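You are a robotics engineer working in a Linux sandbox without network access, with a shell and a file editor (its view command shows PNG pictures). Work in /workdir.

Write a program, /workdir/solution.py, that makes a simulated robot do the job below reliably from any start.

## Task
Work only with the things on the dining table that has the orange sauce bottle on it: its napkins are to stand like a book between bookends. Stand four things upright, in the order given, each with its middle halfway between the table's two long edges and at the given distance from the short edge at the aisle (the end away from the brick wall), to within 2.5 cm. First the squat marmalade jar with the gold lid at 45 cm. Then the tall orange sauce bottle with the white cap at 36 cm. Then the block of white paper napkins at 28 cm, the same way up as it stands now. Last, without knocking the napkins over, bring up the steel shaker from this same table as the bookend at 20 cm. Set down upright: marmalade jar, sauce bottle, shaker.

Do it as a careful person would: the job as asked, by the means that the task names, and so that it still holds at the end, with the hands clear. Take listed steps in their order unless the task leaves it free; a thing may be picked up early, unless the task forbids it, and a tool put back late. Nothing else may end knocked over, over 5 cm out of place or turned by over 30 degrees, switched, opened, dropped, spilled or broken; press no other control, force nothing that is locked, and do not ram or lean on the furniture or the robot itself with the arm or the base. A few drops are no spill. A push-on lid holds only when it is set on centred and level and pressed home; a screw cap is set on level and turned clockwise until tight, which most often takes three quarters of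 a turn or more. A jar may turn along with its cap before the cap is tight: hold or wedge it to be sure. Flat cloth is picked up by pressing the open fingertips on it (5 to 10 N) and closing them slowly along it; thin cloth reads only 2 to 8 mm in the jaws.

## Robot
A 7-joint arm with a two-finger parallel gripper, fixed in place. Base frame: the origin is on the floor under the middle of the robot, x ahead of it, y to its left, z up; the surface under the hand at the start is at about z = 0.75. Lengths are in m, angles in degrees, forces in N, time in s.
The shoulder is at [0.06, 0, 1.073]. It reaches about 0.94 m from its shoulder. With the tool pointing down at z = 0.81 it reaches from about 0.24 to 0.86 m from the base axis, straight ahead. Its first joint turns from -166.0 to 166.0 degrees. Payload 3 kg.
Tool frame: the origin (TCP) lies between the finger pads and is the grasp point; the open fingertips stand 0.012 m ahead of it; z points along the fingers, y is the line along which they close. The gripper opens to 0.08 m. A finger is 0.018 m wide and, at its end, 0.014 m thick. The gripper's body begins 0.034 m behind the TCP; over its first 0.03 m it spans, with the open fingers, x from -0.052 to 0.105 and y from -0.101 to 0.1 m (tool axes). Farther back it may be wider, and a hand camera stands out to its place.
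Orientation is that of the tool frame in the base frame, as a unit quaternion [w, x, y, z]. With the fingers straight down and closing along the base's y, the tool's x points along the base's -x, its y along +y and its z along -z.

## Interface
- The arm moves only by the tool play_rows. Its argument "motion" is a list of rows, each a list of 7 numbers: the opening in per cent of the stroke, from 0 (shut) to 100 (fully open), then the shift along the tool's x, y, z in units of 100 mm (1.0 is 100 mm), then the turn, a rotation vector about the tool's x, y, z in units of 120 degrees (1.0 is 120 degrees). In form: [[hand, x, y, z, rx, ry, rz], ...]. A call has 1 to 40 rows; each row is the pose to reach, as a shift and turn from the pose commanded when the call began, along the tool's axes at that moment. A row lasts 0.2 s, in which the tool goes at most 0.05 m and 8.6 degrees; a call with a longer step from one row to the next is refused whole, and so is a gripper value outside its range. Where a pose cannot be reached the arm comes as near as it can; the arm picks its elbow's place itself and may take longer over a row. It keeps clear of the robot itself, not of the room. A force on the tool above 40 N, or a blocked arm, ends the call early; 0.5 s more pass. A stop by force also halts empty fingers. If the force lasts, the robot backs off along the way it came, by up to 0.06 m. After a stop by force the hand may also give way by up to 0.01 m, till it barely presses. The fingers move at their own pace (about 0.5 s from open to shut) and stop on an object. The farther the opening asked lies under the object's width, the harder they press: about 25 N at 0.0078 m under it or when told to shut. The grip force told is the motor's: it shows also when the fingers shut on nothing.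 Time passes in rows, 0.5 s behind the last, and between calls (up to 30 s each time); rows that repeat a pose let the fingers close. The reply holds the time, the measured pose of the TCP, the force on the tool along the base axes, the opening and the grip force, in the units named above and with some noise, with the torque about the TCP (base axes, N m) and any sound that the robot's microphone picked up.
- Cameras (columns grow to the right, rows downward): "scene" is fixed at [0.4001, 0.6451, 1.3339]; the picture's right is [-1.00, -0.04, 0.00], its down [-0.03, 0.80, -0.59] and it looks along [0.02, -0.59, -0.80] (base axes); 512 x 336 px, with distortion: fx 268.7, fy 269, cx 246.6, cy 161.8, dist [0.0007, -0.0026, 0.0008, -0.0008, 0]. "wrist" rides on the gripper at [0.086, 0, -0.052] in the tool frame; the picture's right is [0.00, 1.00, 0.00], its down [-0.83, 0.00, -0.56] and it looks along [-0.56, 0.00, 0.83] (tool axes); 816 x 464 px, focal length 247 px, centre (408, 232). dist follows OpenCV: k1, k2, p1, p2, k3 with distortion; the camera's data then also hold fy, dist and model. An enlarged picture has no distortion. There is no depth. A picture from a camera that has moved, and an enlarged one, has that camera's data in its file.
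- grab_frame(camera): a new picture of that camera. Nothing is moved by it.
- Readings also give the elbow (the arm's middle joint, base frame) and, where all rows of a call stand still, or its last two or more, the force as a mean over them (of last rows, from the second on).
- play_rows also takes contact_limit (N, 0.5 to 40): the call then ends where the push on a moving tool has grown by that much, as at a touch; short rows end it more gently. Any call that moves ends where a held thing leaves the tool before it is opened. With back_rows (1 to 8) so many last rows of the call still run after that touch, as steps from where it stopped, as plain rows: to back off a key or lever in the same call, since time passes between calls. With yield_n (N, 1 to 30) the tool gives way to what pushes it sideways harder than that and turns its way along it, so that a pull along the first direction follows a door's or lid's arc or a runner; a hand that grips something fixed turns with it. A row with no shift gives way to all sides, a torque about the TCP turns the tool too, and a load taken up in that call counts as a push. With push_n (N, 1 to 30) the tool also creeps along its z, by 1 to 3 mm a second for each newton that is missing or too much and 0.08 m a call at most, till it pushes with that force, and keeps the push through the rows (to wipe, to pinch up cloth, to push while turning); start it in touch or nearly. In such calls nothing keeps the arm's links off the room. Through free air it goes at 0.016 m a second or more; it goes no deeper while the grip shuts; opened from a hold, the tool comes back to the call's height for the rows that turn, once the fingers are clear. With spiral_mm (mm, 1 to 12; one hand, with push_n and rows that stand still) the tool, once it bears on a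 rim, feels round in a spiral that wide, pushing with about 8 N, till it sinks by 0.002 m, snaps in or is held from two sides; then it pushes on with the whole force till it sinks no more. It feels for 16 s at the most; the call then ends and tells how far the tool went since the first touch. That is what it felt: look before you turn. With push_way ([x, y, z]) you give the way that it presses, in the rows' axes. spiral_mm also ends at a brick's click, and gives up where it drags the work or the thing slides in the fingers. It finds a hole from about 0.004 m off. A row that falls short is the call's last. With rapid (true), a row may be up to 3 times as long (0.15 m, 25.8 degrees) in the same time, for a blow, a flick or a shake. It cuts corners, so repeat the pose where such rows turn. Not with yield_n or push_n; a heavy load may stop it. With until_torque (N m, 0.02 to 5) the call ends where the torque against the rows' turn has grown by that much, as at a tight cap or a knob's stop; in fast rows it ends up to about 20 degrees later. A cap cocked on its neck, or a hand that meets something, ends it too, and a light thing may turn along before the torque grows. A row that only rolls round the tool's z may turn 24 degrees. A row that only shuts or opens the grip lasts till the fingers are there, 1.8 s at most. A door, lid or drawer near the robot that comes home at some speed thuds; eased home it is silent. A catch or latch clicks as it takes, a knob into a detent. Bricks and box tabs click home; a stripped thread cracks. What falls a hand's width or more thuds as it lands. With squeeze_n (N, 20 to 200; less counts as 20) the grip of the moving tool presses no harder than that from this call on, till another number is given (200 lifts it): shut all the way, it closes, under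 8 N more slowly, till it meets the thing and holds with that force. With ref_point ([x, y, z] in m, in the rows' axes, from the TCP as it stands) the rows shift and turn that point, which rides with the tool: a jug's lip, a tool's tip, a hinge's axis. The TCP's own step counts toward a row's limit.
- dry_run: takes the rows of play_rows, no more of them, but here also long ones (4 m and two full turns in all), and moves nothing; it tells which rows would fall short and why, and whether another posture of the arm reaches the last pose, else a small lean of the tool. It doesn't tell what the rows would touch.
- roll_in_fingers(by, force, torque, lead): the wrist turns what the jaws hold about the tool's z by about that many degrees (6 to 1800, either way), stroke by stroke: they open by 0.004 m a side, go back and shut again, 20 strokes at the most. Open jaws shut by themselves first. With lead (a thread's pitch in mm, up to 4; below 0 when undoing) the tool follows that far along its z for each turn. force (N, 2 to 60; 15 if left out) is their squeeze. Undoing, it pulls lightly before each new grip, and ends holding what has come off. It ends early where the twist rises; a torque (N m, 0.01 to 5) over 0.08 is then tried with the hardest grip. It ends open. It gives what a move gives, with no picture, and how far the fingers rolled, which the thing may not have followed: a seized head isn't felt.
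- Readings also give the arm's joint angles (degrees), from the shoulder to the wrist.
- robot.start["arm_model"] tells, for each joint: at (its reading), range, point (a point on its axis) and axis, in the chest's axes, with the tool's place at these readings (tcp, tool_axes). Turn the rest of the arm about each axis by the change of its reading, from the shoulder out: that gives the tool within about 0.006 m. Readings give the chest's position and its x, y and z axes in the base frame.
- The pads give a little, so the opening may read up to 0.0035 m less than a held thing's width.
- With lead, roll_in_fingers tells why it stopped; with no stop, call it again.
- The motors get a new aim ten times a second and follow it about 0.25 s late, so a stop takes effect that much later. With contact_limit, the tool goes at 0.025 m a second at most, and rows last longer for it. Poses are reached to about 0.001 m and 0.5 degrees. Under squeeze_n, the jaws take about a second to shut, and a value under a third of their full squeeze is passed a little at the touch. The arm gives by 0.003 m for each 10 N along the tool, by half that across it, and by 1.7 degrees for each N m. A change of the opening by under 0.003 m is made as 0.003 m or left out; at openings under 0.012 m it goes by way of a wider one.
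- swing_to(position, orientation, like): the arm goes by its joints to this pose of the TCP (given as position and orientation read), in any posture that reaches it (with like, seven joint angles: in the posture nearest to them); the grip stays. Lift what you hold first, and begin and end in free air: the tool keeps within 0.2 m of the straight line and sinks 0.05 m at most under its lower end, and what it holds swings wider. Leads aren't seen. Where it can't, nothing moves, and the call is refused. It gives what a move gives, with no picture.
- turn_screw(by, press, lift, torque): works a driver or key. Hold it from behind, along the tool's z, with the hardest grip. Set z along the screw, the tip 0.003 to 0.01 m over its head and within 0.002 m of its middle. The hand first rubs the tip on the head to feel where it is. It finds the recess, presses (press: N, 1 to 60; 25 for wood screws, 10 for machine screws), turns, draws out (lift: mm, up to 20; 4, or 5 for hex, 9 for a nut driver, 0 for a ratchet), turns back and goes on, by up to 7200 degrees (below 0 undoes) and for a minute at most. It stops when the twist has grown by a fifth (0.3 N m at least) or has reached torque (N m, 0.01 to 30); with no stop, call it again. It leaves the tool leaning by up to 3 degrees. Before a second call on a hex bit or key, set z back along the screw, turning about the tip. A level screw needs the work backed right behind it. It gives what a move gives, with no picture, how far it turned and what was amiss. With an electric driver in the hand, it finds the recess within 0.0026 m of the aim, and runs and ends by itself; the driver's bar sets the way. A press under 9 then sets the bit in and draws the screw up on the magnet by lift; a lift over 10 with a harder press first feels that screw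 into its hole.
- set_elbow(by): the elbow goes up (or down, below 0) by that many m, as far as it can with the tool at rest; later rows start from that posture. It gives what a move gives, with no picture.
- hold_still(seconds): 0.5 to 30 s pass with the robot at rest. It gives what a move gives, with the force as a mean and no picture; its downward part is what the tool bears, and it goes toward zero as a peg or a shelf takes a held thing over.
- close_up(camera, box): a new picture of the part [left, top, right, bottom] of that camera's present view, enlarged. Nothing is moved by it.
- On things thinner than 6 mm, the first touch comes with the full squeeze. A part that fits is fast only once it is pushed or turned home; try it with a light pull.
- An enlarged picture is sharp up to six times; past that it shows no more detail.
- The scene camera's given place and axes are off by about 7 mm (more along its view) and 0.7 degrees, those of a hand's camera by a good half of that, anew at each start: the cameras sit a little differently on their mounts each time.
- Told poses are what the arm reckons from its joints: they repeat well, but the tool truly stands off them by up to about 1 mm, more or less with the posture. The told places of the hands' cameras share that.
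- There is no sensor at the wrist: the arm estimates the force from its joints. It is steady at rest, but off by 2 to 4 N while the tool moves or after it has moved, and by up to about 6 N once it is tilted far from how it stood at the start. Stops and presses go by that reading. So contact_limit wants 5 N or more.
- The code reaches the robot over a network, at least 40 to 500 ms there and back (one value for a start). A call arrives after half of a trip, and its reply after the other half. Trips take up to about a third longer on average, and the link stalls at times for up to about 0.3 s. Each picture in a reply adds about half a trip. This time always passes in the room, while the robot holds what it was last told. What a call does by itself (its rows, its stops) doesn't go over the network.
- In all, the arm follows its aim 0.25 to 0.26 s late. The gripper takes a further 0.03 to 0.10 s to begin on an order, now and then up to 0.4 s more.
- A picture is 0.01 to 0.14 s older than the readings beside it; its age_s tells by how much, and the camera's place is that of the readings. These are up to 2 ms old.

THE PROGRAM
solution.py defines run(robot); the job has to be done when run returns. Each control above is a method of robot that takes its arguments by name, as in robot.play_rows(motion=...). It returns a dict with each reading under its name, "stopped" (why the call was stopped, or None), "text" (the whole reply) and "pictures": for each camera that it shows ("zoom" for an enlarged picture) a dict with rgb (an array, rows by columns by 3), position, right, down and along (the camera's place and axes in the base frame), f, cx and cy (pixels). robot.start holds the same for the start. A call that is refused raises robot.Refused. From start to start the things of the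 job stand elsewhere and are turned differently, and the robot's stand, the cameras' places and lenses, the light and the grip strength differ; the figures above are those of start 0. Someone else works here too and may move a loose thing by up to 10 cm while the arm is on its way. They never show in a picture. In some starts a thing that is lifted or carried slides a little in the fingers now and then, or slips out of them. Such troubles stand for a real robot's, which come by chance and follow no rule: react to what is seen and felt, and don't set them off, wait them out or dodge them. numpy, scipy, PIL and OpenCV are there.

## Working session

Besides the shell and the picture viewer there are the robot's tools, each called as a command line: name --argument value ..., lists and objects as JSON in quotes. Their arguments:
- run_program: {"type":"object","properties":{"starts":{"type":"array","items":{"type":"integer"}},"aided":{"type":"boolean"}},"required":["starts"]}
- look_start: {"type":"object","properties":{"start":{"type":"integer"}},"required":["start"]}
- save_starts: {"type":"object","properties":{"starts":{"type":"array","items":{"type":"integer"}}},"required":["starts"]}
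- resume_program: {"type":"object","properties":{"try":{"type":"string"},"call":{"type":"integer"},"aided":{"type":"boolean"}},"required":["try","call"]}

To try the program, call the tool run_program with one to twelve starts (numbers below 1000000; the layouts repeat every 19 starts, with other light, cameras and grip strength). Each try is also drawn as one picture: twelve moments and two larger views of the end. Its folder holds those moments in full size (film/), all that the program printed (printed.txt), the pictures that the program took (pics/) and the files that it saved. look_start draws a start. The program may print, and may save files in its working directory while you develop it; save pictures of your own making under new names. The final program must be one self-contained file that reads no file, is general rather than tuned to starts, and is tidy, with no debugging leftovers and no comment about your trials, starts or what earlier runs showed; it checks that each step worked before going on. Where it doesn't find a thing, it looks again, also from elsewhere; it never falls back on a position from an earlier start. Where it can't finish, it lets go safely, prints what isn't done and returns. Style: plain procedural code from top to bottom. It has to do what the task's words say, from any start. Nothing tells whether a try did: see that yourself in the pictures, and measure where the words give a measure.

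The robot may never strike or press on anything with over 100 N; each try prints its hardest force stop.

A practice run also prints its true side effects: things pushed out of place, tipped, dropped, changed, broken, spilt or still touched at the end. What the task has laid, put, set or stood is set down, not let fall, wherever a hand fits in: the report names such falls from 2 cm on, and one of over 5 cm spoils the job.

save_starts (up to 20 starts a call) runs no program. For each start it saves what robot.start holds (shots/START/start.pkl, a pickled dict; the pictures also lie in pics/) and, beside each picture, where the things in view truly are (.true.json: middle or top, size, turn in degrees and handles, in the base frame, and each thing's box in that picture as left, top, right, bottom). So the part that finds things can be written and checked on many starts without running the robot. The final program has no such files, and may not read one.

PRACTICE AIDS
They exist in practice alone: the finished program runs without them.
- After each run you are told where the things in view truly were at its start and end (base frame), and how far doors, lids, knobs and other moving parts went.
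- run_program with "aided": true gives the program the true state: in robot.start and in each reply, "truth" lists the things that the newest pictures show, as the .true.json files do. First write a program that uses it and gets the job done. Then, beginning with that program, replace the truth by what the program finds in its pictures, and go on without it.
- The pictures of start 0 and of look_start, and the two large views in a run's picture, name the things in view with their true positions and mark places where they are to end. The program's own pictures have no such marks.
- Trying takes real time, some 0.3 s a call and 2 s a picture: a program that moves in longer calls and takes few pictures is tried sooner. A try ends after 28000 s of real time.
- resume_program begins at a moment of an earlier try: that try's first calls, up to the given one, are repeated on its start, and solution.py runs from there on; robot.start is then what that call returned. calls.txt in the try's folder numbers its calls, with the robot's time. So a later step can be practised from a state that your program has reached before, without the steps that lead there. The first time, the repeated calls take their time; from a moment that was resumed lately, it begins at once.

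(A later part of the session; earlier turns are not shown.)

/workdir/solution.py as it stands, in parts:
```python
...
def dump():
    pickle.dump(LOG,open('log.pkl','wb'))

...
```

```bash
cd /workdir && cat > /tmp/prof.py <<'E'
import pickle,numpy as np,cv2
L=pickle.load(open('runs/004_start13/log.pkl','rb'))
out=[]
for tag,r in L:
    if 'zoom' not in tag: continue
    cam=r['pictures']['zoom']; T={t['name']:t for t in r['truth']}
    c=np.array(T[tag[:-5]]['centre']); 
    d=c-cam['position']; d[2]=0; d/=np.linalg.norm(d); s=np.array([d[1],-d[0],0])
    print(tag, 'elev',np.degrees(np.arctan2(cam['position'][2]-c[2],np.linalg.norm((c-cam['position'])[:2]))), cam['position'])
    k=4000; X,Z=np.meshgrid(np.arange(-0.06,0.06,1/k),np.arange(0.23,-0.02,-1/k))
    P=np.array([c[0],c[1],0.75])+X[...,None]*s+Z[...,None]*[0,0,1]-cam['position']
    u=cam['cx']+cam['f']*(P@cam['right'])/(P@cam['along']); v=cam['cy']+cam['f']*(P@cam['down'])/(P@cam['along'])
    im=cv2.remap(cam['rgb'][:,:,::-1].copy(),u.astype('f'),v.astype('f'),cv2.INTER_LINEAR)
    for x in np.arange(-0.05,0.051,0.01):
        for z in np.arange(0,0.22,0.01):
            cv2.circle(im,(int((x+0.06)*k),int((0.23-z)*k)),2 if abs(x)<1e-6 else 1,(255,0,0),-1)
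    for z in np.arange(0,0.22,0.02): cv2.putText(im,'%d'%round(z*1000),(0,int((0.23-z)*k)+4),0,0.45,(0,0,255),1)
    out.append(im)
cv2.imwrite('dev/v.png',np.hstack(out))
ims=[r['pictures']['wrist']['rgb'][:,:,::-1] for tag,r in L if tag=='survey']
cv2.imwrite('dev/v2.png',np.vstack([np.hstack(ims[:2]),np.hstack(ims[2:])]))
E
python3 /tmp/prof.py
```

```text
orange marmalade jar zoom elev 42.257830722606116 [0.5528 0.3887 1.0013]
burger sauce bottle zoom elev 26.98225270176729 [ 0.7259 -0.018   1.0008]
oregano shaker zoom elev 37.56447463296387 [0.0389 0.6851 1.0001]
```

View /workdir/dev/v.png

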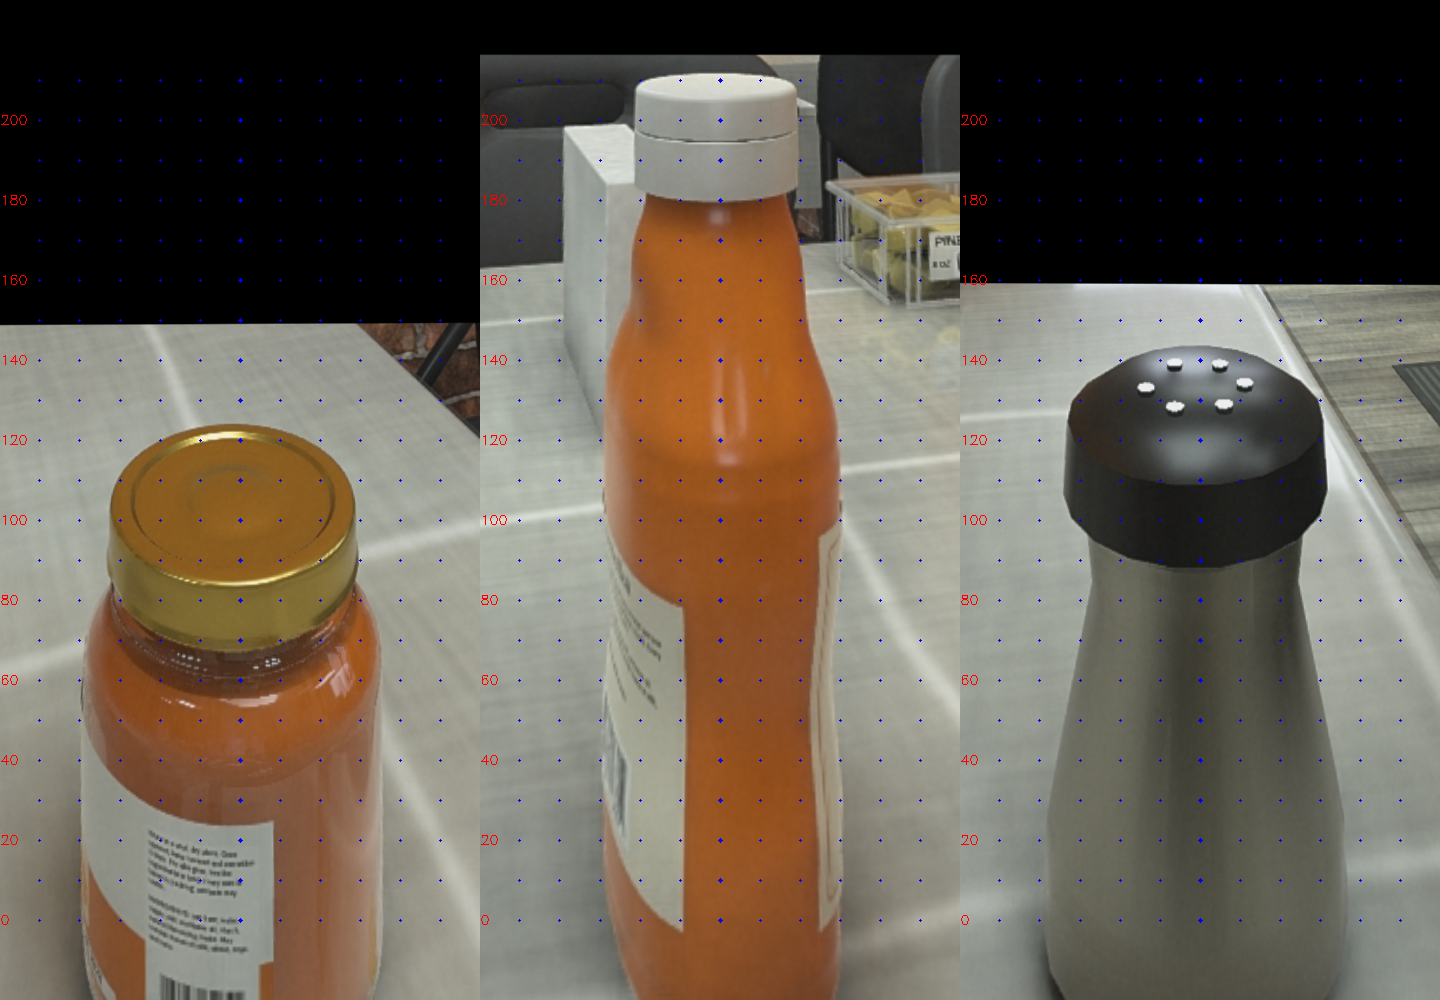

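View /workdir/dev/v2.png

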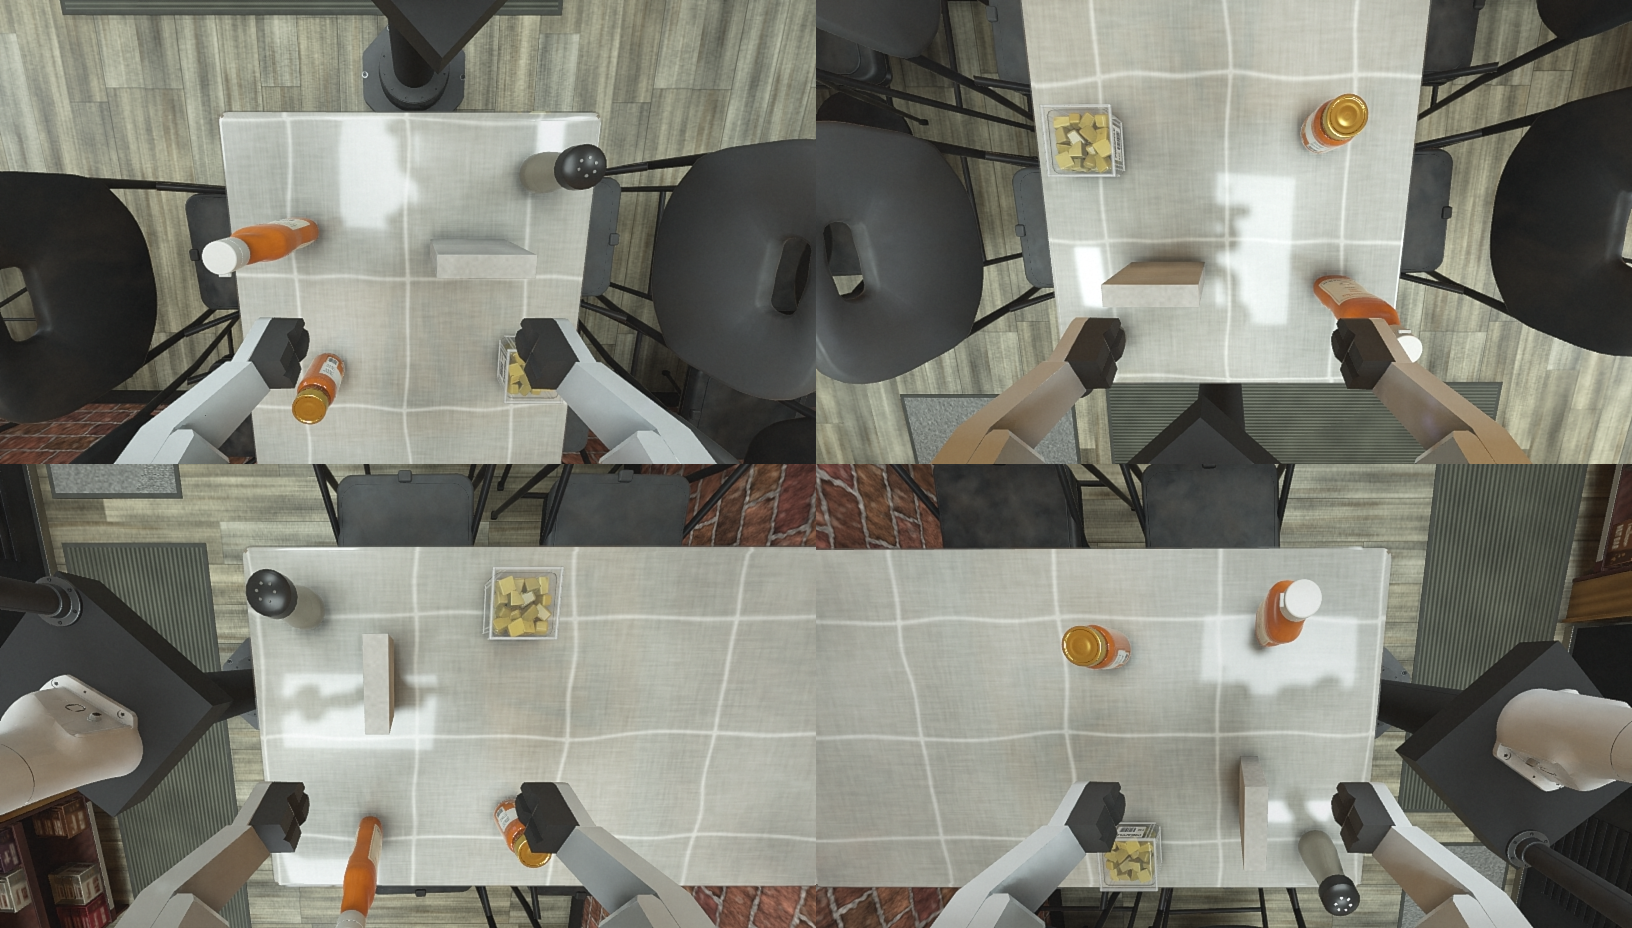

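```bash
cd /workdir && cat > dev/p_head.py <<'E'
"""Stand jar, sauce bottle, napkins and shaker in a row on the table's middle line."""
import cv2
import numpy as np
from scipy import ndimage
from scipy.spatial.transform import Rotation

TABLE_Z, TABLE_LENGTH, TABLE_WIDTH = 0.75, 1.12, 0.60
GOALS = {"jar": 0.45, "bottle": 0.36, "napkins": 0.28, "shaker": 0.20}
STROKE = 0.08
TRAVEL_HEIGHT = 0.33
HOVER = 0.07
CARRY = 0.03

# The room that a thing takes, as upright prisms: half length, half width, corner radius, top.
PRISMS = {
    "jar": [(0.036, 0.036, 0.036, 0.090), (0.031, 0.031, 0.031, 0.106)],
    "bottle": [(0.041, 0.027, 0.022, 0.135), (0.033, 0.024, 0.022, 0.160), (0.024, 0.024, 0.024, 0.210)],
    "napkins": [(0.0735, 0.0185, 0.0, 0.124)],
    "shaker": [(0.037, 0.037, 0.037, 0.060), (0.033, 0.033, 0.033, 0.130)],
    "fruit": [(0.075, 0.075, 0.075, 0.065)],
}
# Where a thing is held: height of the TCP, its offset towards the hand, width there, tilts of the tool.
HOLDS = {
    "jar": (0.097, 0.0, 0.061, (0, 15, 30, 40, -15, -30)),
    "bottle": (0.186, 0.0, 0.040, (0, 15, 25, -15, -25)),
    "napkins": (0.107, 0.056, 0.037, (40, 50, 60)),
    "shaker": (0.111, 0.0, 0.065, (0, 15, 30, -15, -30)),
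}

arm = {}
now = {}
table = {}
places = {}


class Trouble(Exception):
    """A step did not go as planned."""


def unit(degrees):
    a = np.radians(degrees)
    return np.stack([np.cos(a), np.sin(a)], -1)


def wrap(degrees, period=360):
    return (degrees + period / 2) % period - period / 2


def on_table(along, across):
    """Base x, y of the point that lies so far from the aisle edge and so far left of the middle line."""
    x, y, yaw = table["pose"]
    return np.array([x, y]) + np.multiply.outer(along, unit(yaw)) + np.multiply.outer(across, unit(yaw + 90))


def table_coordinates(xy):
    x, y, yaw = table["pose"]
    offset = np.asarray(xy)[..., :2] - (x, y)
    return offset @ unit(yaw), offset @ unit(yaw + 90)


def inside_table(xy):
    """How far a point lies within the table's nearest edge."""
    along, across = table_coordinates(xy)
    return np.minimum(np.minimum(along, TABLE_LENGTH - along), TABLE_WIDTH / 2 - np.abs(across))

E
cat > dev/p_arm.py <<'E'

# ---------------------------------------------------------------- the arm
# A stance of the tool is x, y, height over the table, heading of its camera side, tilt towards that side.

def tool_frames(stances):
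    stances = np.atleast_2d(stances)
    turn = Rotation.from_euler("ZY", stances[:, 3:5] * (1, -1), degrees=True).as_matrix()
    return stances[:, :3] + (0, 0, TABLE_Z), turn @ np.diag([1.0, -1, -1])


def heading_of(axes):
    return np.degrees(np.arctan2(axes[..., 0, 1], -axes[..., 1, 1]))


def tool_now():
    w, x, y, z = now["orientation"]
    return np.array(now["position"]), Rotation.from_quat([x, y, z, w]).as_matrix()


def stance_now():
    position, axes = tool_now()
    return np.array([*(position - (0, 0, TABLE_Z)), heading_of(axes), np.degrees(np.arctan2(axes[2, 0], -axes[2, 2]))])


def read_arm(start):
    arm.update({key: np.array(start["arm_model"][key], float)
                for key in ("at", "range", "point", "axis", "tcp", "tool_axes")})
    arm["axis"] /= np.linalg.norm(arm["axis"], axis=1, keepdims=True)
    arm["chest"] = np.array(start["chest position"])
    now.update(start, opening=STROKE)
    position, axes = tool_now()
    arm["camera"] = (start["pictures"]["wrist"]["position"] - position) @ axes


def forward(joints):
    """Position and axes of the tool, and a point and the axis of each joint."""
    turn, shift = np.tile(np.eye(3), (len(joints), 1, 1)), arm["chest"]
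    points, axes = [], []
    for j, (point, axis) in enumerate(zip(arm["point"], arm["axis"])):
        points.append(turn @ point + shift)
        axes.append(turn @ axis)
        turn = turn @ Rotation.from_rotvec(np.outer(joints[:, j] - arm["at"][j], axis), degrees=True).as_matrix()
        shift = points[-1] - turn @ point
    return turn @ arm["tcp"] + shift, turn @ arm["tool_axes"].T, np.stack(points, 1), np.stack(axes, 1)


def postures(stances):
    """Elbow-up joint angles for each stance, and whether they reach it with room to spare."""
    position, axes = tool_frames(stances)
    wrist = position - 0.2 * axes[:, :, 2] - arm["chest"] - arm["point"][0]
    low, high = arm["range"][:, 0] + 6, arm["range"][:, 1] - 6
    low[3] = 45
    joints = np.tile([0.0, 10, 0, 110, 0, 60, 0], (len(position), 1))
    joints[:, 0] = np.degrees(np.arctan2(wrist[:, 1], wrist[:, 0]))
    joints[:, 6] = 135 - (heading_of(axes) - joints[:, 0] - 45) % 360
    for i in range(45):
        joints = np.clip(joints, low, high)
        at, turn, points, spins = forward(joints)
        error = np.hstack([position - at, 0.2 * Rotation.from_matrix(axes @ turn.transpose(0, 2, 1)).as_rotvec()])
        slopes = np.concatenate([np.cross(spins, at[:, None] - points), 0.2 * spins], 2)
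        step = np.zeros_like(joints)
        step[:, 2] = -0.3 * np.radians(joints[:, 2]) * (i < 30)
        rest = error - np.einsum("nj,njk->nk", step, slopes)
        step += (slopes @ np.linalg.solve(slopes.transpose(0, 2, 1) @ slopes + 4e-4 * np.eye(6), rest[..., None]))[..., 0]
        joints = joints + np.degrees(step) * 0.3 / np.maximum(0.3, np.abs(step).max(1, keepdims=True))
    return np.clip(joints, low, high), np.linalg.norm(error, axis=1) < 0.001


def follow(robot, stances, **options):
    """Play stances as rows. Returns why the arm stopped early, or None."""
    for first in range(0, len(stances), 38):
        position, axes = tool_now()
        targets, turns = tool_frames(stances[first:first + 38])
        rows = np.column_stack([np.full(len(targets), 100 * now["opening"] / STROKE), (targets - position) @ axes / 0.1,
                                Rotation.from_matrix(axes.T @ turns).as_rotvec(degrees=True) / 120]).tolist()
        now.update(robot.play_rows(motion=rows + rows[-1:], **options))
        if now["stopped"]:
            return now["stopped"]
    return None


def eased(path, speed):
    """Rows along a path of stances that start and end softly."""
    steps = np.diff(path, axis=0)
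    seconds = np.maximum(np.linalg.norm(steps[:, :3], axis=1) / speed, np.linalg.norm(steps[:, 3:], axis=1) / 25)
    clock = np.concatenate([[0], np.cumsum(seconds + 1e-6)])
    count = int(clock[-1] / 0.2) + 4
    pace = np.minimum(np.minimum(np.arange(1, count + 1), np.arange(count, 0, -1)), 4)
    moments = np.cumsum(pace) / pace.sum() * clock[-1]
    return np.column_stack([np.interp(moments, clock, column) for column in path.T])


def glide(robot, stance, speed=0.12, **options):
    start = stance_now()
    start[3] = stance[3] + wrap(start[3] - stance[3])
    return follow(robot, eased(np.array([start, stance]), speed), **options)


def raised(stance, by):
    return stance + np.array([0, 0, by, 0, 0])


def rise(robot):
    stance = stance_now()
    if stance[2] < TRAVEL_HEIGHT - 0.01:
        glide(robot, raised(stance, TRAVEL_HEIGHT - stance[2]))


def travel(robot, stance):
    """Bring the empty hand to a stance by way of the free air over the things."""
    rise(robot)
    above = raised(stance, max(0, TRAVEL_HEIGHT - stance[2]))
    position, axes = tool_frames(above)
    x, y, z, w = Rotation.from_matrix(axes[0]).as_quat().tolist()
    try:
        now.update(robot.swing_to(position=position[0].tolist(), orientation=[w, x, y, z],
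                                  like=postures(above)[0][0].tolist()))
    except robot.Refused as refusal:
        raise Trouble(f"the arm cannot swing there ({refusal})")
    if now["stopped"]:
        raise Trouble(f"the arm was stopped on its way ({now['stopped']})")


def set_fingers(robot, opening):
    now["opening"] = opening
    now.update(robot.play_rows(motion=[[100 * opening / STROKE, 0, 0, 0, 0, 0, 0]] * 3))

E
cat > dev/p_plan.py <<'E'

# ---------------------------------------------------------------- planning

def block(xs, ys, zs, radius):
    return np.array([(x, y, z, radius) for x in xs for y in ys for z in zs])


def hand_balls(opening):
    """Balls (x, y, z, radius in the tool frame) that cover fingers, gripper, camera and flange."""
    sides = np.array([-1, 1])
    lens = arm["camera"]
    return np.vstack([
        block([0], sides * (opening / 2 + 0.005), [0.003], 0.011),
        block([0], sides * (opening / 2 + 0.013), [-0.012, -0.028], 0.014),
        block([-0.012, 0.012], np.linspace(-0.085, 0.085, 9), [-0.052, -0.082], 0.02),
        block([-0.036], [-0.012, 0.012], [-0.055, -0.085], 0.019),
        block([lens[0] + 0.008], [lens[1]], [lens[2] - 0.012], 0.028),
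        block([0.055], [0], [-0.085], 0.02),
        block([0], [0], [-0.14, -0.2], 0.075)])


def gaps(balls, others):
    """The least distance from each set of balls to the table and to the things that stand on it."""
    height = balls[..., 2] - TABLE_Z
    least = np.full(height.shape, np.inf)
    for name, (x, y, yaw) in others.items():
        offset = balls[..., :2] - (x, y)
        lengthwise, crosswise = np.abs(offset @ unit(yaw)), np.abs(offset @ unit(yaw + 90))
        for half_length, half_width, corner, top in PRISMS[name]:
            a, b = lengthwise - half_length + corner, crosswise - half_width + corner
            beside = np.hypot(np.maximum(a, 0), np.maximum(b, 0)) + np.minimum(np.maximum(a, b), 0) - corner
            over = height - top
            least = np.minimum(least, np.hypot(np.maximum(beside, 0), np.maximum(over, 0))
                               + np.minimum(np.maximum(beside, over), 0))
    return (least - balls[..., 3]).min(-1)


def hand_gaps(stances, opening, others):
    position, axes = tool_frames(stances)
    balls = np.tile(hand_balls(opening), (len(position), 1, 1))
    balls[..., :3] = position[:, None] + balls[..., :3] @ axes.transpose(0, 2, 1)
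    return gaps(balls, others)


def forearm_gaps(joints, others):
    _, _, points, spins = forward(joints)
    elbow, wrist = points[:, 3], points[:, 5]
    centres = [wrist + k * spins[:, 5] for k in (-0.06, 0, 0.06)] + [wrist + k * (elbow - wrist) for k in (0.2, 0.4, 0.6)]
    return gaps(np.concatenate([np.stack(centres, 1), np.full((len(joints), 6, 1), 0.07)], 2), others)


def thing_gaps(name, poses, lift, others):
    """The least distance from a thing at each of these poses (x, y, yaw) to the other things."""
    half_length, half_width, corner, _ = PRISMS[name][0]
    lengthwise = np.linspace(-1, 1, 7)[:, None] * (half_length - max(corner, 0.6 * half_width))
    balls = np.zeros((len(poses), 7, 4)) + (0, 0, TABLE_Z + lift + half_width / 2, half_width)
    balls[..., :2] = poses[:, None, :2] + lengthwise * unit(poses[:, None, 2])
    return gaps(balls, others)


def holding(name, poses, angle, tilt):
    """Stances that hold a thing at these poses, the tool's heading being its yaw plus angle."""
    height, offset = HOLDS[name][:2]
    poses = np.atleast_2d(poses)
    heading = poses[:, 2] + angle
    return np.column_stack([poses[:, :2] - offset * unit(heading), np.full(len(poses), height),
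                            heading, np.broadcast_to(tilt, heading.shape)])


def release_opening(name):
    return min(STROKE, HOLDS[name][2] + 0.022)


def rate(stances, opening, others):
    """A cost for coming straight down to each stance (infinite if that can't be done), and the last joint's angle."""
    joints, reached = postures(stances)
    high_joints, high_reached = postures(np.column_stack([stances[:, :2], np.full(len(stances), TRAVEL_HEIGHT), stances[:, 3:]]))
    gap = np.minimum(hand_gaps(stances, opening, others), forearm_gaps(joints, others))
    cost = (200 * np.maximum(0, 0.035 - gap)) ** 2 + np.maximum(0, np.abs(joints[:, 6] + 45) - 120) / 15
    cost += np.maximum(0, 65 - joints[:, 3]) / 10 + np.abs(joints[:, 2]) / 10 + np.abs(joints[:, 4]) / 60
    fit = reached & high_reached & (np.abs(joints - high_joints).max(1) < 70) & (gap > 0.004)
    return np.where(fit, cost, np.inf), joints[:, 6]


def plan_carry(name, start, end, angle, tilt, others):
    """The shortest curve with room round it that takes a thing low over the table from start to end, or None."""
    t = np.linspace(0, 1, 30)[:, None]
    bows = [np.zeros(2)] + [length * unit(table["pose"][2] + way) for length in (0.1, 0.22, 0.36) for way in range(0, 360, 45)]
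    curves = []
    for out in bows:
        for back in bows:
            poses = start + (end - start) * t * t * (3 - 2 * t)
            poses[:, :2] += 3 * t * (1 - t) * ((1 - t) * out + t * back)
            if inside_table(poses).min() > min(0.06, inside_table(start) - 0.002):
                curves.append(poses)
    scored = []
    for poses in curves:
        length = np.linalg.norm(np.diff(poses[:, :2], axis=0), axis=1)
        gap = thing_gaps(name, poses, CARRY, others)
        scored.append((length.sum() + 4000 * length @ np.maximum(0, 0.04 - gap[1:]) ** 2, length, gap, poses))
    best, best_cost = None, np.inf
    for cost, length, gap, poses in sorted(scored, key=lambda entry: entry[0]):
        if cost >= best_cost:
            break
        stances = raised(holding(name, poses, angle, tilt), CARRY)
        gap = np.minimum(gap, hand_gaps(stances, HOLDS[name][2], others))
        cost = length.sum() + 4000 * length @ np.maximum(0, 0.04 - gap[1:]) ** 2
        if cost < best_cost and gap.min() > min(0.012, gap[0] - 0.001, gap[-1] - 0.001):
            joints, reached = postures(stances)
            if reached.all() and np.abs(np.diff(joints, axis=0)).max() < 30 and forearm_gaps(joints, others).min() > 0.004:
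                best, best_cost = stances, cost
    return best


def others_than(name):
    return {other: pose for other, pose in places.items() if other != name}


def plan_move(name, target):
    """Choose how to hold a thing and how it is turned at the target. Returns angle, tilt and the end pose."""
    start, others = places[name], others_than(name)
    square = wrap(table["pose"][2] + 90 - start[2], 180)
    if name == "napkins":
        angles, turns = (0, 180), (square, square - 180, square + 180)
    elif name == "bottle":
        angles, turns = range(0, 360, 15), (square, square - 180, square + 180)
    else:
        angles, turns = range(0, 360, 15), range(-90, 91, 15)
    angle, tilt, turn = np.array([(a, b, c) for a in angles for b in HOLDS[name][3] for c in turns], float).T
    ends = np.column_stack([np.tile(target, (len(turn), 1)), start[2] + turn])
    pick_cost, pick_joint = rate(holding(name, np.tile(start, (len(turn), 1)), angle, tilt), STROKE, others)
    put_cost, put_joint = rate(holding(name, ends, angle, tilt), release_opening(name), others)
    cost = pick_cost + put_cost + np.abs(turn) / 45 + np.abs(tilt) / 20 + (tilt < 0)
    if name == "bottle":
        cost += np.abs(wrap(angle - 90, 180)) / 15
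    cost[np.abs(put_joint - pick_joint + turn) > 120] = np.inf
    for i in np.argsort(cost)[:12]:
        if np.isfinite(cost[i]) and plan_carry(name, start, ends[i], angle[i], tilt[i], others) is not None:
            return angle[i], tilt[i], ends[i]
    return None

E
cat > dev/p_aided.py <<'E'

import pickle, time
LOG=[]
NAMES={"orange marmalade jar":"jar","burger sauce bottle":"bottle","paper napkins":"napkins","oregano shaker":"shaker","fruit box":"fruit"}
def see(robot,tag,camera="wrist"):
    r=robot.grab_frame(camera=camera)
    LOG.append((tag,{k:now[k] for k in ("position","orientation","grip_width","time")},r["pictures"][camera],r["truth"]))
    use(r["truth"],tag)
def use(truth,tag=''):
    for t in truth:
        if t["name"] in NAMES:
            n=NAMES[t["name"]]; p=np.array([*t["centre"][:2],t["yaw"]])
            if n in places and np.linalg.norm(p[:2]-places[n][:2])>0.004 or t['tilt']>1: print('   *',tag,n,t['centre'],'yaw',t['yaw'],'tilt',t['tilt'],t['foot_top_z'])
            places[n]=p
        if t["name"]=="second dining table":
            table["pose"]=np.array([*(np.array(t["top"][:2])-0.56*unit(t["yaw"])),t["yaw"]])
def tell(tag):
    print('  %-8s t=%.0f'%(tag,now['time']),stance_now().round(3),'F',now['contact_force'],'T',now['wrist_torque'],'w',now['grip_width'],now['grip_force'],now['stopped'] or '',now.get('sound',''))
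def run(robot):
    np.set_printoptions(suppress=True,linewidth=200)
    read_arm(robot.start); use(robot.start["truth"])
    for c in ("scene","wrist"): LOG.append(("start "+c,{k:now[k] for k in ("position","orientation","grip_width","time")},robot.start["pictures"][c],robot.start["truth"]))
    s=stance_now(); glide(robot,np.array([s[0],s[1],0.42,s[3],15])); see(robot,'raised')
    yaw=table["pose"][2]
    for u,v,hd in ((0.16,0,180),(0.25,-0.12,270),(0.25,0.12,90)):
        travel(robot,np.array([*on_table(u,v),0.40,yaw+hd,25])); see(robot,'survey')
    for name,dist in GOALS.items():
      for attempt in range(4):
        target=on_table(dist,0)
        if np.linalg.norm(places[name][:2]-target)<0.01: break
        t0=time.time(); plan=plan_move(name,target); print(name,np.round(table_coordinates(places[name]),3),plan,'%.1fs'%(time.time()-t0))
        if plan is None: break
        angle,tilt,end=plan; first=places[name].copy()
        travel(robot,holding(name,places[name],angle,tilt)[0]); see(robot,name+' above')
        if np.linalg.norm(places[name][:2]-first[:2])>0.01: continue
        glide(robot,raised(holding(name,places[name],angle,tilt)[0],HOVER)); see(robot,name+' hover')
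        if np.linalg.norm(places[name][:2]-first[:2])>0.01: continue
        grasp=holding(name,places[name],angle,tilt)[0]
        path=plan_carry(name,places[name],end,angle,tilt,others_than(name))
        stop=glide(robot,grasp,0.025,contact_limit=7); tell('down'); see(robot,name+' around')
        if stop or np.linalg.norm(places[name][:2]-first[:2])>0.01: rise(robot); see(robot,'again'); continue
        set_fingers(robot,0); tell('shut')
        stop=glide(robot,path[0],0.05); tell('lift'); see(robot,name+' lifted')
        if not stop: stop=follow(robot,eased(path,0.08)); tell('carry'); see(robot,name+' carried')
        if not stop: glide(robot,raised(path[-1],-CARRY-0.004),0.012,contact_limit=6); tell('put'); 
        else: print(now['text'])
        see(robot,name+' put')
        set_fingers(robot,release_opening(name)); see(robot,name+' open')
        glide(robot,raised(stance_now(),HOVER),0.06); set_fingers(robot,STROKE); see(robot,name+' left'); rise(robot); see(robot,name+' risen')
    travel(robot,np.array([*on_table(0.16,0),0.40,yaw+180,25])); see(robot,'end'); see(robot,'end scene','scene')
    for n in GOALS: print(n,np.round(table_coordinates(places[n]),3),wrap(places[n][2]-yaw,180))
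    pickle.dump(LOG,open('log.pkl','wb'))
E
cat dev/p_head.py dev/p_arm.py dev/p_plan.py dev/p_aided.py > solution.py
cat > /tmp/tplan.py <<'E'
import pickle,json,time,sys
exec(open('/workdir/solution.py').read())
np.set_printoptions(suppress=True,precision=3)
for i in range(19):
    s=pickle.load(open(f'shots/{i}/start.pkl','rb')); read_arm(s); places.clear()
    for c in ('scene','wrist'): use(json.load(open(f'shots/{i}/pics/000_{c}.true.json'))['things'])
    places['fruit']=np.array([*on_table(0.44,0.24),0])
    out=[]
    for n,d in GOALS.items():
        t=time.time(); p=plan_move(n,on_table(d,0))
        if p is None: out.append(n+' NONE'); places[n]=np.array([*on_table(d,0),table['pose'][2]+90]); continue
        a,tl,e=p; o=others_than(n); path=plan_carry(n,places[n],e,a,tl,o)
        out.append('%s hd%4.0f tl%3.0f turn%4.0f gap %.3f %.3f L%.2f %.0fs'%(n[0],(places[n][2]+a-table['pose'][2])%360,tl,e[2]-places[n][2],hand_gaps(holding(n,places[n],a,tl),.08,o)[0],hand_gaps(holding(n,e,a,tl),release_opening(n),o)[0],np.linalg.norm(np.diff(path[:,:2],axis=0),axis=1).sum(),time.time()-t))
        places[n]=e
    print(i,arm['camera'],' | '.join(out))
E
python3 /tmp/tplan.py
```

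```text
0 [ 0.087  0.    -0.052] j hd 197 tl-30 turn -30 gap 0.084 0.083 L0.24 2s | b hd 180 tl-15 turn   0 gap 0.085 0.086 L0.25 1s | n hd 270 tl 40 turn   0 gap 0.018 0.019 L0.14 0s | s hd 180 tl  0 turn   0 gap 0.190 0.030 L0.28 1s
1 [ 0.087  0.    -0.052] j hd 231 tl 30 turn  75 gap 0.034 0.099 L0.23 2s | b hd 180 tl  0 turn   0 gap 0.248 0.090 L0.26 0s | n hd 270 tl 50 turn   0 gap 0.055 0.020 L0.20 0s | s hd 180 tl  0 turn   0 gap 0.190 0.030 L0.28 1s
2 [ 0.086  0.001 -0.052] j hd 213 tl-30 turn -30 gap 0.032 0.073 L0.21 2s | b hd 180 tl-15 turn   0 gap 0.216 0.090 L0.30 1s | n hd 270 tl 50 turn   0 gap 0.052 0.020 L0.15 0s | s hd 180 tl  0 turn   0 gap 0.190 0.030 L0.28 1s
3 [ 0.087  0.    -0.052] j hd 339 tl 15 turn   0 gap 0.031 0.091 L0.14 2s | b hd 180 tl  0 turn   0 gap 0.153 0.090 L0.34 1s | n hd  90 tl 50 turn   0 gap 0.030 0.020 L0.13 0s | s hd 180 tl  0 turn   0 gap 0.189 0.030 L0.28 1s
4 [ 0.087  0.001 -0.052] j hd 286 tl 15 turn  60 gap 0.061 0.090 L0.14 2s | b hd 180 tl  0 turn   0 gap 0.065 0.090 L0.24 1s | n hd  90 tl 50 turn   0 gap 0.036 0.020 L0.17 0s | s hd 180 tl  0 turn   0 gap 0.191 0.030 L0.28 1s
5 [ 0.087  0.    -0.052] j hd 302 tl 30 turn  45 gap 0.033 0.083 L0.21 2s | b hd 180 tl-15 turn   0 gap 0.215 0.090 L0.32 1s | n hd 270 tl 50 turn   0 gap 0.041 0.020 L0.14 0s | s hd 180 tl  0 turn   0 gap 0.190 0.030 L0.28 1s
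6 [ 0.086  0.001 -0.052] j hd 337 tl 15 turn   0 gap 0.056 0.091 L0.26 2s | b hd 180 tl  0 turn   0 gap 0.113 0.090 L0.52 1s | n hd 270 tl 50 turn   0 gap 0.053 0.020 L0.12 0s | s hd 180 tl  0 turn   0 gap 0.190 0.030 L0.28 1s
7 [ 0.087  0.001 -0.052] j hd 206 tl-15 turn   0 gap 0.042 0.105 L0.27 2s | b hd 180 tl  0 turn   0 gap 0.071 0.090 L0.25 1s | n hd 270 tl 40 turn   0 gap 0.028 0.019 L0.11 0s | s hd 180 tl  0 turn   0 gap 0.190 0.030 L0.28 1s
8 [ 0.086  0.    -0.052] j hd 333 tl 15 turn  15 gap 0.166 0.090 L0.15 2s | b hd 180 tl  0 turn   0 gap 0.156 0.090 L0.33 1s | n hd  90 tl 50 turn   0 gap 0.051 0.020 L0.16 0s | s hd 180 tl  0 turn   0 gap 0.191 0.030 L0.28 1s
9 [ 0.086  0.    -0.052] j hd 325 tl 15 turn  15 gap 0.119 0.091 L0.18 2s | b hd 180 tl  0 turn   0 gap 0.096 0.090 L0.26 1s | n hd  90 tl 50 turn   0 gap 0.030 0.020 L0.14 0s | s hd 180 tl  0 turn   0 gap 0.190 0.030 L0.28 1s
10 [ 0.086  0.    -0.052] j hd 238 tl 40 turn  60 gap 0.034 0.051 L0.16 2s | b hd 180 tl  0 turn   0 gap 0.136 0.075 L0.19 1s | n hd 270 tl 50 turn   0 gap 0.045 0.020 L0.15 0s | s hd 180 tl  0 turn   0 gap 0.191 0.030 L0.28 1s
11 [ 0.087  0.    -0.052] j hd 260 tl-15 turn   0 gap 0.046 0.076 L0.32 2s | b hd 180 tl  0 turn   0 gap 0.122 0.083 L0.17 1s | n hd 270 tl 50 turn   0 gap 0.046 0.020 L0.15 0s | s hd 180 tl  0 turn   0 gap 0.190 0.030 L0.28 1s
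12 [ 0.086  0.    -0.052] j hd 335 tl 15 turn   0 gap 0.170 0.092 L0.19 2s | b hd 180 tl  0 turn   0 gap 0.062 0.090 L0.20 1s | n hd 270 tl 40 turn   0 gap 0.025 0.019 L0.12 0s | s hd 180 tl  0 turn   0 gap 0.190 0.030 L0.28 1s
13 [ 0.086  0.    -0.052] j hd 323 tl 30 turn   0 gap 0.148 0.086 L0.17 2s | b hd 180 tl  0 turn   0 gap 0.186 0.090 L0.29 1s | n hd  90 tl 50 turn   0 gap 0.025 0.020 L0.16 0s | s hd 180 tl  0 turn   0 gap 0.190 0.030 L0.28 1s
14 [ 0.086  0.    -0.052] j hd 278 tl 15 turn  60 gap 0.067 0.091 L0.24 2s | b hd 180 tl  0 turn   0 gap 0.125 0.090 L0.29 1s | n hd  90 tl 50 turn   0 gap 0.065 0.020 L0.17 0s | s hd 180 tl  0 turn   0 gap 0.190 0.030 L0.28 1s
15 [ 0.087  0.    -0.052] j hd 342 tl 15 turn   0 gap 0.118 0.090 L0.09 2s | b hd 180 tl  0 turn   0 gap 0.088 0.090 L0.35 1s | n hd  90 tl 50 turn   0 gap 0.079 0.020 L0.17 0s | s hd 180 tl  0 turn   0 gap 0.190 0.030 L0.28 1s
16 [ 0.086  0.    -0.052] jar NONE | b hd 180 tl-15 turn   0 gap 0.109 0.083 L0.27 1s | n hd  90 tl 50 turn   0 gap 0.034 0.020 L0.15 0s | s hd 180 tl  0 turn   0 gap 0.191 0.030 L0.28 1s
17 [ 0.086  0.    -0.052] j hd 302 tl 30 turn  45 gap 0.144 0.083 L0.17 2s | b hd 180 tl-15 turn   0 gap 0.095 0.090 L0.30 1s | n hd  90 tl 50 turn   0 gap 0.066 0.020 L0.16 0s | s hd 180 tl  0 turn   0 gap 0.191 0.030 L0.28 1s
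18 [ 0.086  0.    -0.052] j hd 231 tl 30 turn  45 gap 0.033 0.104 L0.30 2s | b hd 180 tl  0 turn   0 gap 0.137 0.090 L0.33 1s | n hd  90 tl 50 turn   0 gap 0.090 0.020 L0.20 0s | s hd 180 tl  0 turn   0 gap 0.191 0.030 L0.28 1s
```

run_program --starts '[0,1,5]' --aided true

```text
start 0: the program ran to its end; ended at 172 s after 112 calls; force stops 0; side effects: none; picture: runs/005_start0/film.png
truly, at the start (base frame, m): orange marmalade jar middle [0.744, 0.317, 0.801], turned 17.0 degrees; second dining table top [0.806, 0.636, 0.75], turned 45.0 degrees; burger sauce bottle middle [0.506, 0.315, 0.848], turned 135.0 degrees; paper napkins middle [0.472, 0.479, 0.812], turned 135.0 degrees; oregano shaker middle [0.283, 0.452, 0.815], turned 45.0 degrees; burger sauce bottle flip lid middle [0.507, 0.316, 0.95], turned to -0.0 degrees (shut 0.0, open 150.0)
truly, at the end (base frame, m): orange marmalade jar middle [0.728, 0.558, 0.801], turned -14.0 degrees; burger sauce bottle middle [0.662, 0.495, 0.848], turned 136.0 degrees; paper napkins middle [0.607, 0.44, 0.812], turned -45.0 degrees; oregano shaker middle [0.551, 0.38, 0.815], turned 47.0 degrees; burger sauce bottle flip lid middle [0.663, 0.495, 0.95], turned to 0.0 degrees (shut 0.0, open 150.0); lid middle [0.728, 0.558, 0.849], turned -14.0 degrees
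truly, parts that move: burger sauce bottle flip lid turns from 0 (shut) to 150 (open) degrees: -0 at the start, -0 to 0.4 on the way, 0 at the end
, 0.7, -3.5] T [-0.19, -0.06, -0.26] w 0.0323 23.3  
  carry    t=101 [  0.648   0.398   0.137 134.689  40.153] F [-0.3, -1.0, -2.0] T [0.22, 0.11, -0.14] w 0.0312 25.0  
   * napkins carried napkins [0.629, 0.418, 0.813] yaw -45.0 tilt 0 [0.75, 0.875]
  put      t=103 [  0.648   0.398   0.136 134.803  40.267] F [-0.2, 0.1, -1.2] T [0.08, 0.2, -0.06] w 0.0312 24.8 stopped in row 5: the force on the tool changed by as much as was asked; the commanded pose now lies on the row's line, as far along as the tool got 
napkins [ 0.281 -0.029] (np.float64(180.0), np.float64(40.0), array([  0.6080101,   0.4380101, -45.       ])) 0.3s
  down     t=120 [  0.669   0.378   0.107 134.757  39.736] F [0.0, -1.4, 0.8] T [0.19, 0.06, -0.03] w 0.0802 0.1  
  shut     t=122 [  0.669   0.378   0.107 134.706  39.678] F [0.3, -1.7, 2.4] T [0.08, 0.03, -0.02] w 0.0319 24.7  
  lift     t=124 [  0.669   0.379   0.137 134.706  39.678] F [-0.7, -0.4, -2.2] T [0.14, 0.04, -0.16] w 0.0319 24.7  
  carry    t=126 [  0.647   0.398   0.137 135.194  40.335] F [-0.2, -0.2, -2.0] T [0.01, 0.04, -0.1] w 0.0319 25.4  
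   * napkins carried napkins [0.606, 0.439, 0.843] yaw -45.0 tilt 1 [0.78, 0.905]
  put      t=130 [  0.648   0.399   0.107 135.231  40.294] F [0.5, -0.5, -0.1] T [0.01, 0.14, 0.06] w 0.0319 25.0 stopped in row 17: the force on the tool changed by as much as was asked; the commanded pose now lies on the row's line, as far along as the tool got 
shaker [0.06 0.24] (np.float64(180.0), np.float64(0.0), array([ 0.55144156,  0.38144156, 45.        ])) 1.2s
  down     t=150 [   0.284    0.452    0.112 -134.972    0.044] F [-0.6, 0.6, -2.1] T [-0.01, 0.04, -0.13] w 0.0802 0.0  
  shut     t=151 [   0.283    0.452    0.112 -134.972   -0.256] F [-1.4, -1.2, -1.7] T [0.16, -0.04, -0.06] w 0.0635 24.8  
  lift     t=153 [   0.283    0.451    0.141 -134.971   -0.299] F [0.6, 0.3, -3.7] T [-0.08, 0.11, 0.07] w 0.0631 25.0  
  carry    t=158 [   0.551    0.381    0.141 -135.482    0.193] F [-0.2, 1.0, -4.1] T [-0.17, 0.05, -0.08] w 0.0631 24.4  
   * shaker carried shaker [0.551, 0.38, 0.842] yaw 47.0 tilt 1 [0.776, 0.907]
  put      t=162 [   0.552    0.381    0.115 -134.972    0.15 ] F [-0.8, -0.8, -4.1] T [0.11, -0.03, -0.08] w 0.0631 25.0 stopped in row 16: the force on the tool changed by as much as was asked; the commanded pose now lies on the row's line, as far along as the tool got 
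jar [0.45 0.  ] -59.0
bottle [0.358 0.002] -89.0
napkins [0.281 0.002] -90.0
shaker [ 0.199 -0.001] 2.0

start 1: the program ran to its end; ended at 192 s after 127 calls; force stops 0; side effects: none; picture: runs/005_start1/film.png
truly, at the start (base frame, m): orange marmalade jar middle [0.693, 0.334, 0.801], turned -159.0 degrees; second dining table top [0.736, 0.636, 0.75], turned 45.0 degrees; burger sauce bottle middle [0.625, 0.239, 0.848], turned 135.0 degrees; paper napkins middle [0.368, 0.551, 0.812], turned 135.0 degrees; oregano shaker middle [0.212, 0.453, 0.815], turned 45.0 degrees; burger sauce bottle flip lid middle [0.625, 0.239, 0.95], turned to -0.0 degrees (shut 0.0, open 150.0); lid middle [0.693, 0.334, 0.849], turned -159.0 degrees
truly, at the end (base frame, m): orange marmalade jar middle [0.657, 0.56, 0.801], turned -101.0 degrees; second dining table top [0.736, 0.636, 0.75], turned 45.0 degrees; burger sauce bottle middle [0.594, 0.495, 0.848], turned 135.0 degrees; paper napkins middle [0.537, 0.439, 0.812], turned 135.0 degrees; oregano shaker middle [0.48, 0.382, 0.815], turned 40.0 degrees; burger sauce bottle flip lid middle [0.594, 0.495, 0.95], turned to -0.0 degrees (shut 0.0, open 150.0); lid middle [0.657, 0.56, 0.849], turned -101.0 degrees
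truly, parts that move: burger sauce bottle flip lid turns from 0 (shut) to 150 (open) degrees: -0 at the start, -0 to -0 on the way, -0 at the end
aker [0.06  0.241] (np.float64(180.0), np.float64(0.0), array([ 0.48144156,  0.38144156, 45.        ])) 1.3s
  down     t=144 [   0.212    0.453    0.11  -135.078    0.15 ] F [1.0, -0.9, -0.2] T [-0.01, 0.04, 0.01] w 0.0798 0.1  
  shut     t=146 [   0.212    0.453    0.111 -135.078    0.106] F [1.3, -1.0, 0.0] T [0.06, 0.08, -0.03] w 0.0632 27.1  
  lift     t=148 [   0.212    0.453    0.141 -134.972   -0.036] F [0.9, 0.6, -1.7] T [-0.17, 0.17, -0.22] w 0.0611 27.0  
  carry    t=152 [   0.386    0.407    0.143 -134.972    0.062] F [-1.3, 0.5, 4.0] T [-0.12, 0.13, -0.14] w 0.0 20.2 stopped in row 15: the held thing left the tool; the commanded pose is now the measured one 
   * shaker carried shaker [0.376, 0.409, 0.815] yaw 40.0 tilt 1 [0.75, 0.881]
time: 151.8
position: [0.3865, 0.4072, 0.8927]
orientation: [-0.001, -0.383, 0.924, 0.001]
contact_force: [-1.3, 0.5, 4.0]
wrist_torque: [-0.12, 0.13, -0.14]
grip_width: 0.0
grip_force: 20.2
joint angles: [58.8, 11.8, -7.4, 132.9, 3.0, 35.4, 3.9]
elbow: [0.1441, 0.118, 1.3651]
joints allow a turn about the tool's z of: [120.0, -220.0]
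chest position: [-0.0002, 0.0001, 1.073]
chest axes: [[1.0, 0.0, 0.0002], [0.0, 1.0, 0.0], [-0.0002, 0.0, 1.0]]
stopped in row 15: the held thing left the tool; the commanded pose is now the measured one
   * shaker open shaker [0.369, 0.415, 0.819] yaw 40.0 tilt 8 [0.749, 0.889]
   * shaker left shaker [0.373, 0.41, 0.815] yaw 40.0 tilt 0 [0.75, 0.88]
shaker [0.144 0.097] (np.float64(180.0), np.float64(0.0), array([ 0.48144156,  0.38144156, 40.        ])) 1.3s
  down     t=171 [   0.373    0.41     0.111 -140.015   -0.098] F [1.1, 1.3, 1.5] T [-0.33, 0.09, 0.06] w 0.0798 0.0  
  shut     t=172 [   0.373    0.41     0.111 -140.015   -0.137] F [1.3, 1.1, 1.4] T [-0.3, 0.15, 0.1] w 0.0632 26.8  
  lift     t=174 [   0.373    0.411    0.141 -140.014    0.029] F [0.5, -0.6, -2.1] T [-0.05, 0.02, -0.2] w 0.0632 26.4  
  carry    t=177 [   0.482    0.381    0.141 -139.867    0.118] F [1.1, -0.3, -2.6] T [-0.19, 0.26, -0.14] w 0.0632 26.8  
   * shaker carried shaker [0.481, 0.381, 0.845] yaw 40.0 tilt 0 [0.78, 0.91]
  put      t=182 [   0.482    0.382    0.112 -139.868    0.176] F [1.9, -0.3, -1.3] T [-0.03, 0.13, 0.01] w 0.0632 26.8 stopped in row 17: the force on the tool changed by as much as was asked; the commanded pose now lies on the row's line, as far along as the tool got 
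jar [0.45  0.002] 34.0
bottle [0.36  0.001] -90.0
napkins [0.28  0.001] -90.0
shaker [0.199 0.001] -5.0

start 5: the program ran to its end; ended at 311 s after 206 calls; force stops 1, the hardest at 40 N; side effects: ketchup tipped; picture: runs/005_start5/film.png
truly, at the start (base frame, m): orange marmalade jar middle [0.704, -0.169, 0.801], turned -13.0 degrees; second dining table top [1.02, -0.12, 0.75], turned 0.0 degrees; burger sauce bottle middle [0.561, -0.306, 0.848], turned 90.0 degrees; paper napkins middle [0.699, 0.017, 0.812], turned 90.0 degrees; oregano shaker middle [0.52, 0.12, 0.815], turned 0.0 degrees; burger sauce bottle flip lid middle [0.561, -0.306, 0.95], turned to -0.0 degrees (shut 0.0, open 150.0); lid middle [0.704, -0.169, 0.849], turned -13.0 degrees
truly, at the end (base frame, m): orange marmalade jar middle [0.91, -0.12, 0.801], turned 5.0 degrees; second dining table top [1.02, -0.12, 0.75], turned 0.0 degrees; burger sauce bottle middle [0.739, -0.306, 0.776], turned 68.0 degrees; paper napkins middle [0.74, -0.12, 0.812], turned 90.0 degrees; oregano shaker middle [0.66, -0.119, 0.815], turned 17.0 degrees; lid middle [0.91, -0.12, 0.849], turned 5.0 degrees
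truly, parts that move: burger sauce bottle flip lid turns from 0 (shut) to 150 (open) degrees: -0 at the start, -0 to -0 on the way, -0 at the end
]
chest position: [-0.0, -0.0, 1.073]
chest axes: [[1.0, 0.0, 0.0], [0.0, 1.0, 0.0], [0.0, 0.0, 1.0]]
stops so far: 1, the hardest at 40 N
stopped in row 8: the force on the tool passed its limit at 40 N (the readings are from after the stop); the commanded pose is now the measured one
   * shaker put bottle [0.739, -0.306, 0.776] yaw 68.0 tilt 90 [0.748, 0.804]
   * shaker open bottle [0.739, -0.306, 0.776] yaw 68.0 tilt 90 [0.748, 0.804]
   * shaker left bottle [0.739, -0.306, 0.776] yaw 68.0 tilt 90 [0.748, 0.804]
   * shaker risen bottle [0.739, -0.306, 0.776] yaw 68.0 tilt 90 [0.748, 0.804]
shaker [0.096 0.177] (np.float64(165.0), np.float64(0.0), array([ 0.66, -0.12, 17.  ])) 1.3s
   * shaker above bottle [0.739, -0.306, 0.776] yaw 68.0 tilt 90 [0.748, 0.804]
   * shaker hover bottle [0.739, -0.306, 0.776] yaw 68.0 tilt 90 [0.748, 0.804]
  down     t=287 [   0.556    0.057    0.111 -178.052    0.12 ] F [-0.6, 0.1, 0.9] T [-0.09, 0.0, -0.03] w 0.0802 0.2  
   * shaker around bottle [0.739, -0.306, 0.776] yaw 68.0 tilt 90 [0.748, 0.804]
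  shut     t=289 [   0.556    0.057    0.111 -178.052    0.12 ] F [-0.6, -0.4, 1.4] T [-0.13, 0.0, -0.07] w 0.0631 44.0  
  lift     t=291 [   0.556    0.057    0.141 -178.168    0.338] F [0.8, -0.6, -3.8] T [0.07, -0.03, -0.24] w 0.0631 43.9  
   * shaker lifted bottle [0.739, -0.306, 0.776] yaw 68.0 tilt 90 [0.748, 0.804]
  carry    t=295 [   0.661   -0.119    0.141 -177.48    -0.456] F [-0.7, 0.1, -3.3] T [-0.06, -0.07, 0.04] w 0.0631 44.0  
   * shaker carried bottle [0.739, -0.306, 0.776] yaw 68.0 tilt 90 [0.748, 0.804]
   * shaker carried shaker [0.662, -0.119, 0.845] yaw 18.0 tilt 1 [0.78, 0.91]
  put      t=300 [   0.661   -0.119    0.112 -177.938    0.115] F [0.0, 0.1, -1.6] T [-0.04, 0.0, 0.13] w 0.0631 44.3 stopped in row 17: the force on the tool changed by as much as was asked; the commanded pose now lies on the row's line, as far along as the tool got 
   * shaker put bottle [0.739, -0.306, 0.776] yaw 68.0 tilt 90 [0.748, 0.804]
   * shaker open bottle [0.739, -0.306, 0.776] yaw 68.0 tilt 90 [0.748, 0.804]
   * shaker left bottle [0.739, -0.306, 0.776] yaw 68.0 tilt 90 [0.748, 0.804]
   * shaker risen bottle [0.739, -0.306, 0.776] yaw 68.0 tilt 90 [0.748, 0.804]
   * end bottle [0.739, -0.306, 0.776] yaw 68.0 tilt 90 [0.748, 0.804]
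   * end scene bottle [0.739, -0.306, 0.776] yaw 68.0 tilt 90 [0.748, 0.804]
jar [0.45 0.  ] 5.0
bottle [ 0.279 -0.186] 68.0
napkins [0.28 0.  ] -90.0
shaker [0.2   0.001] 17.0
```

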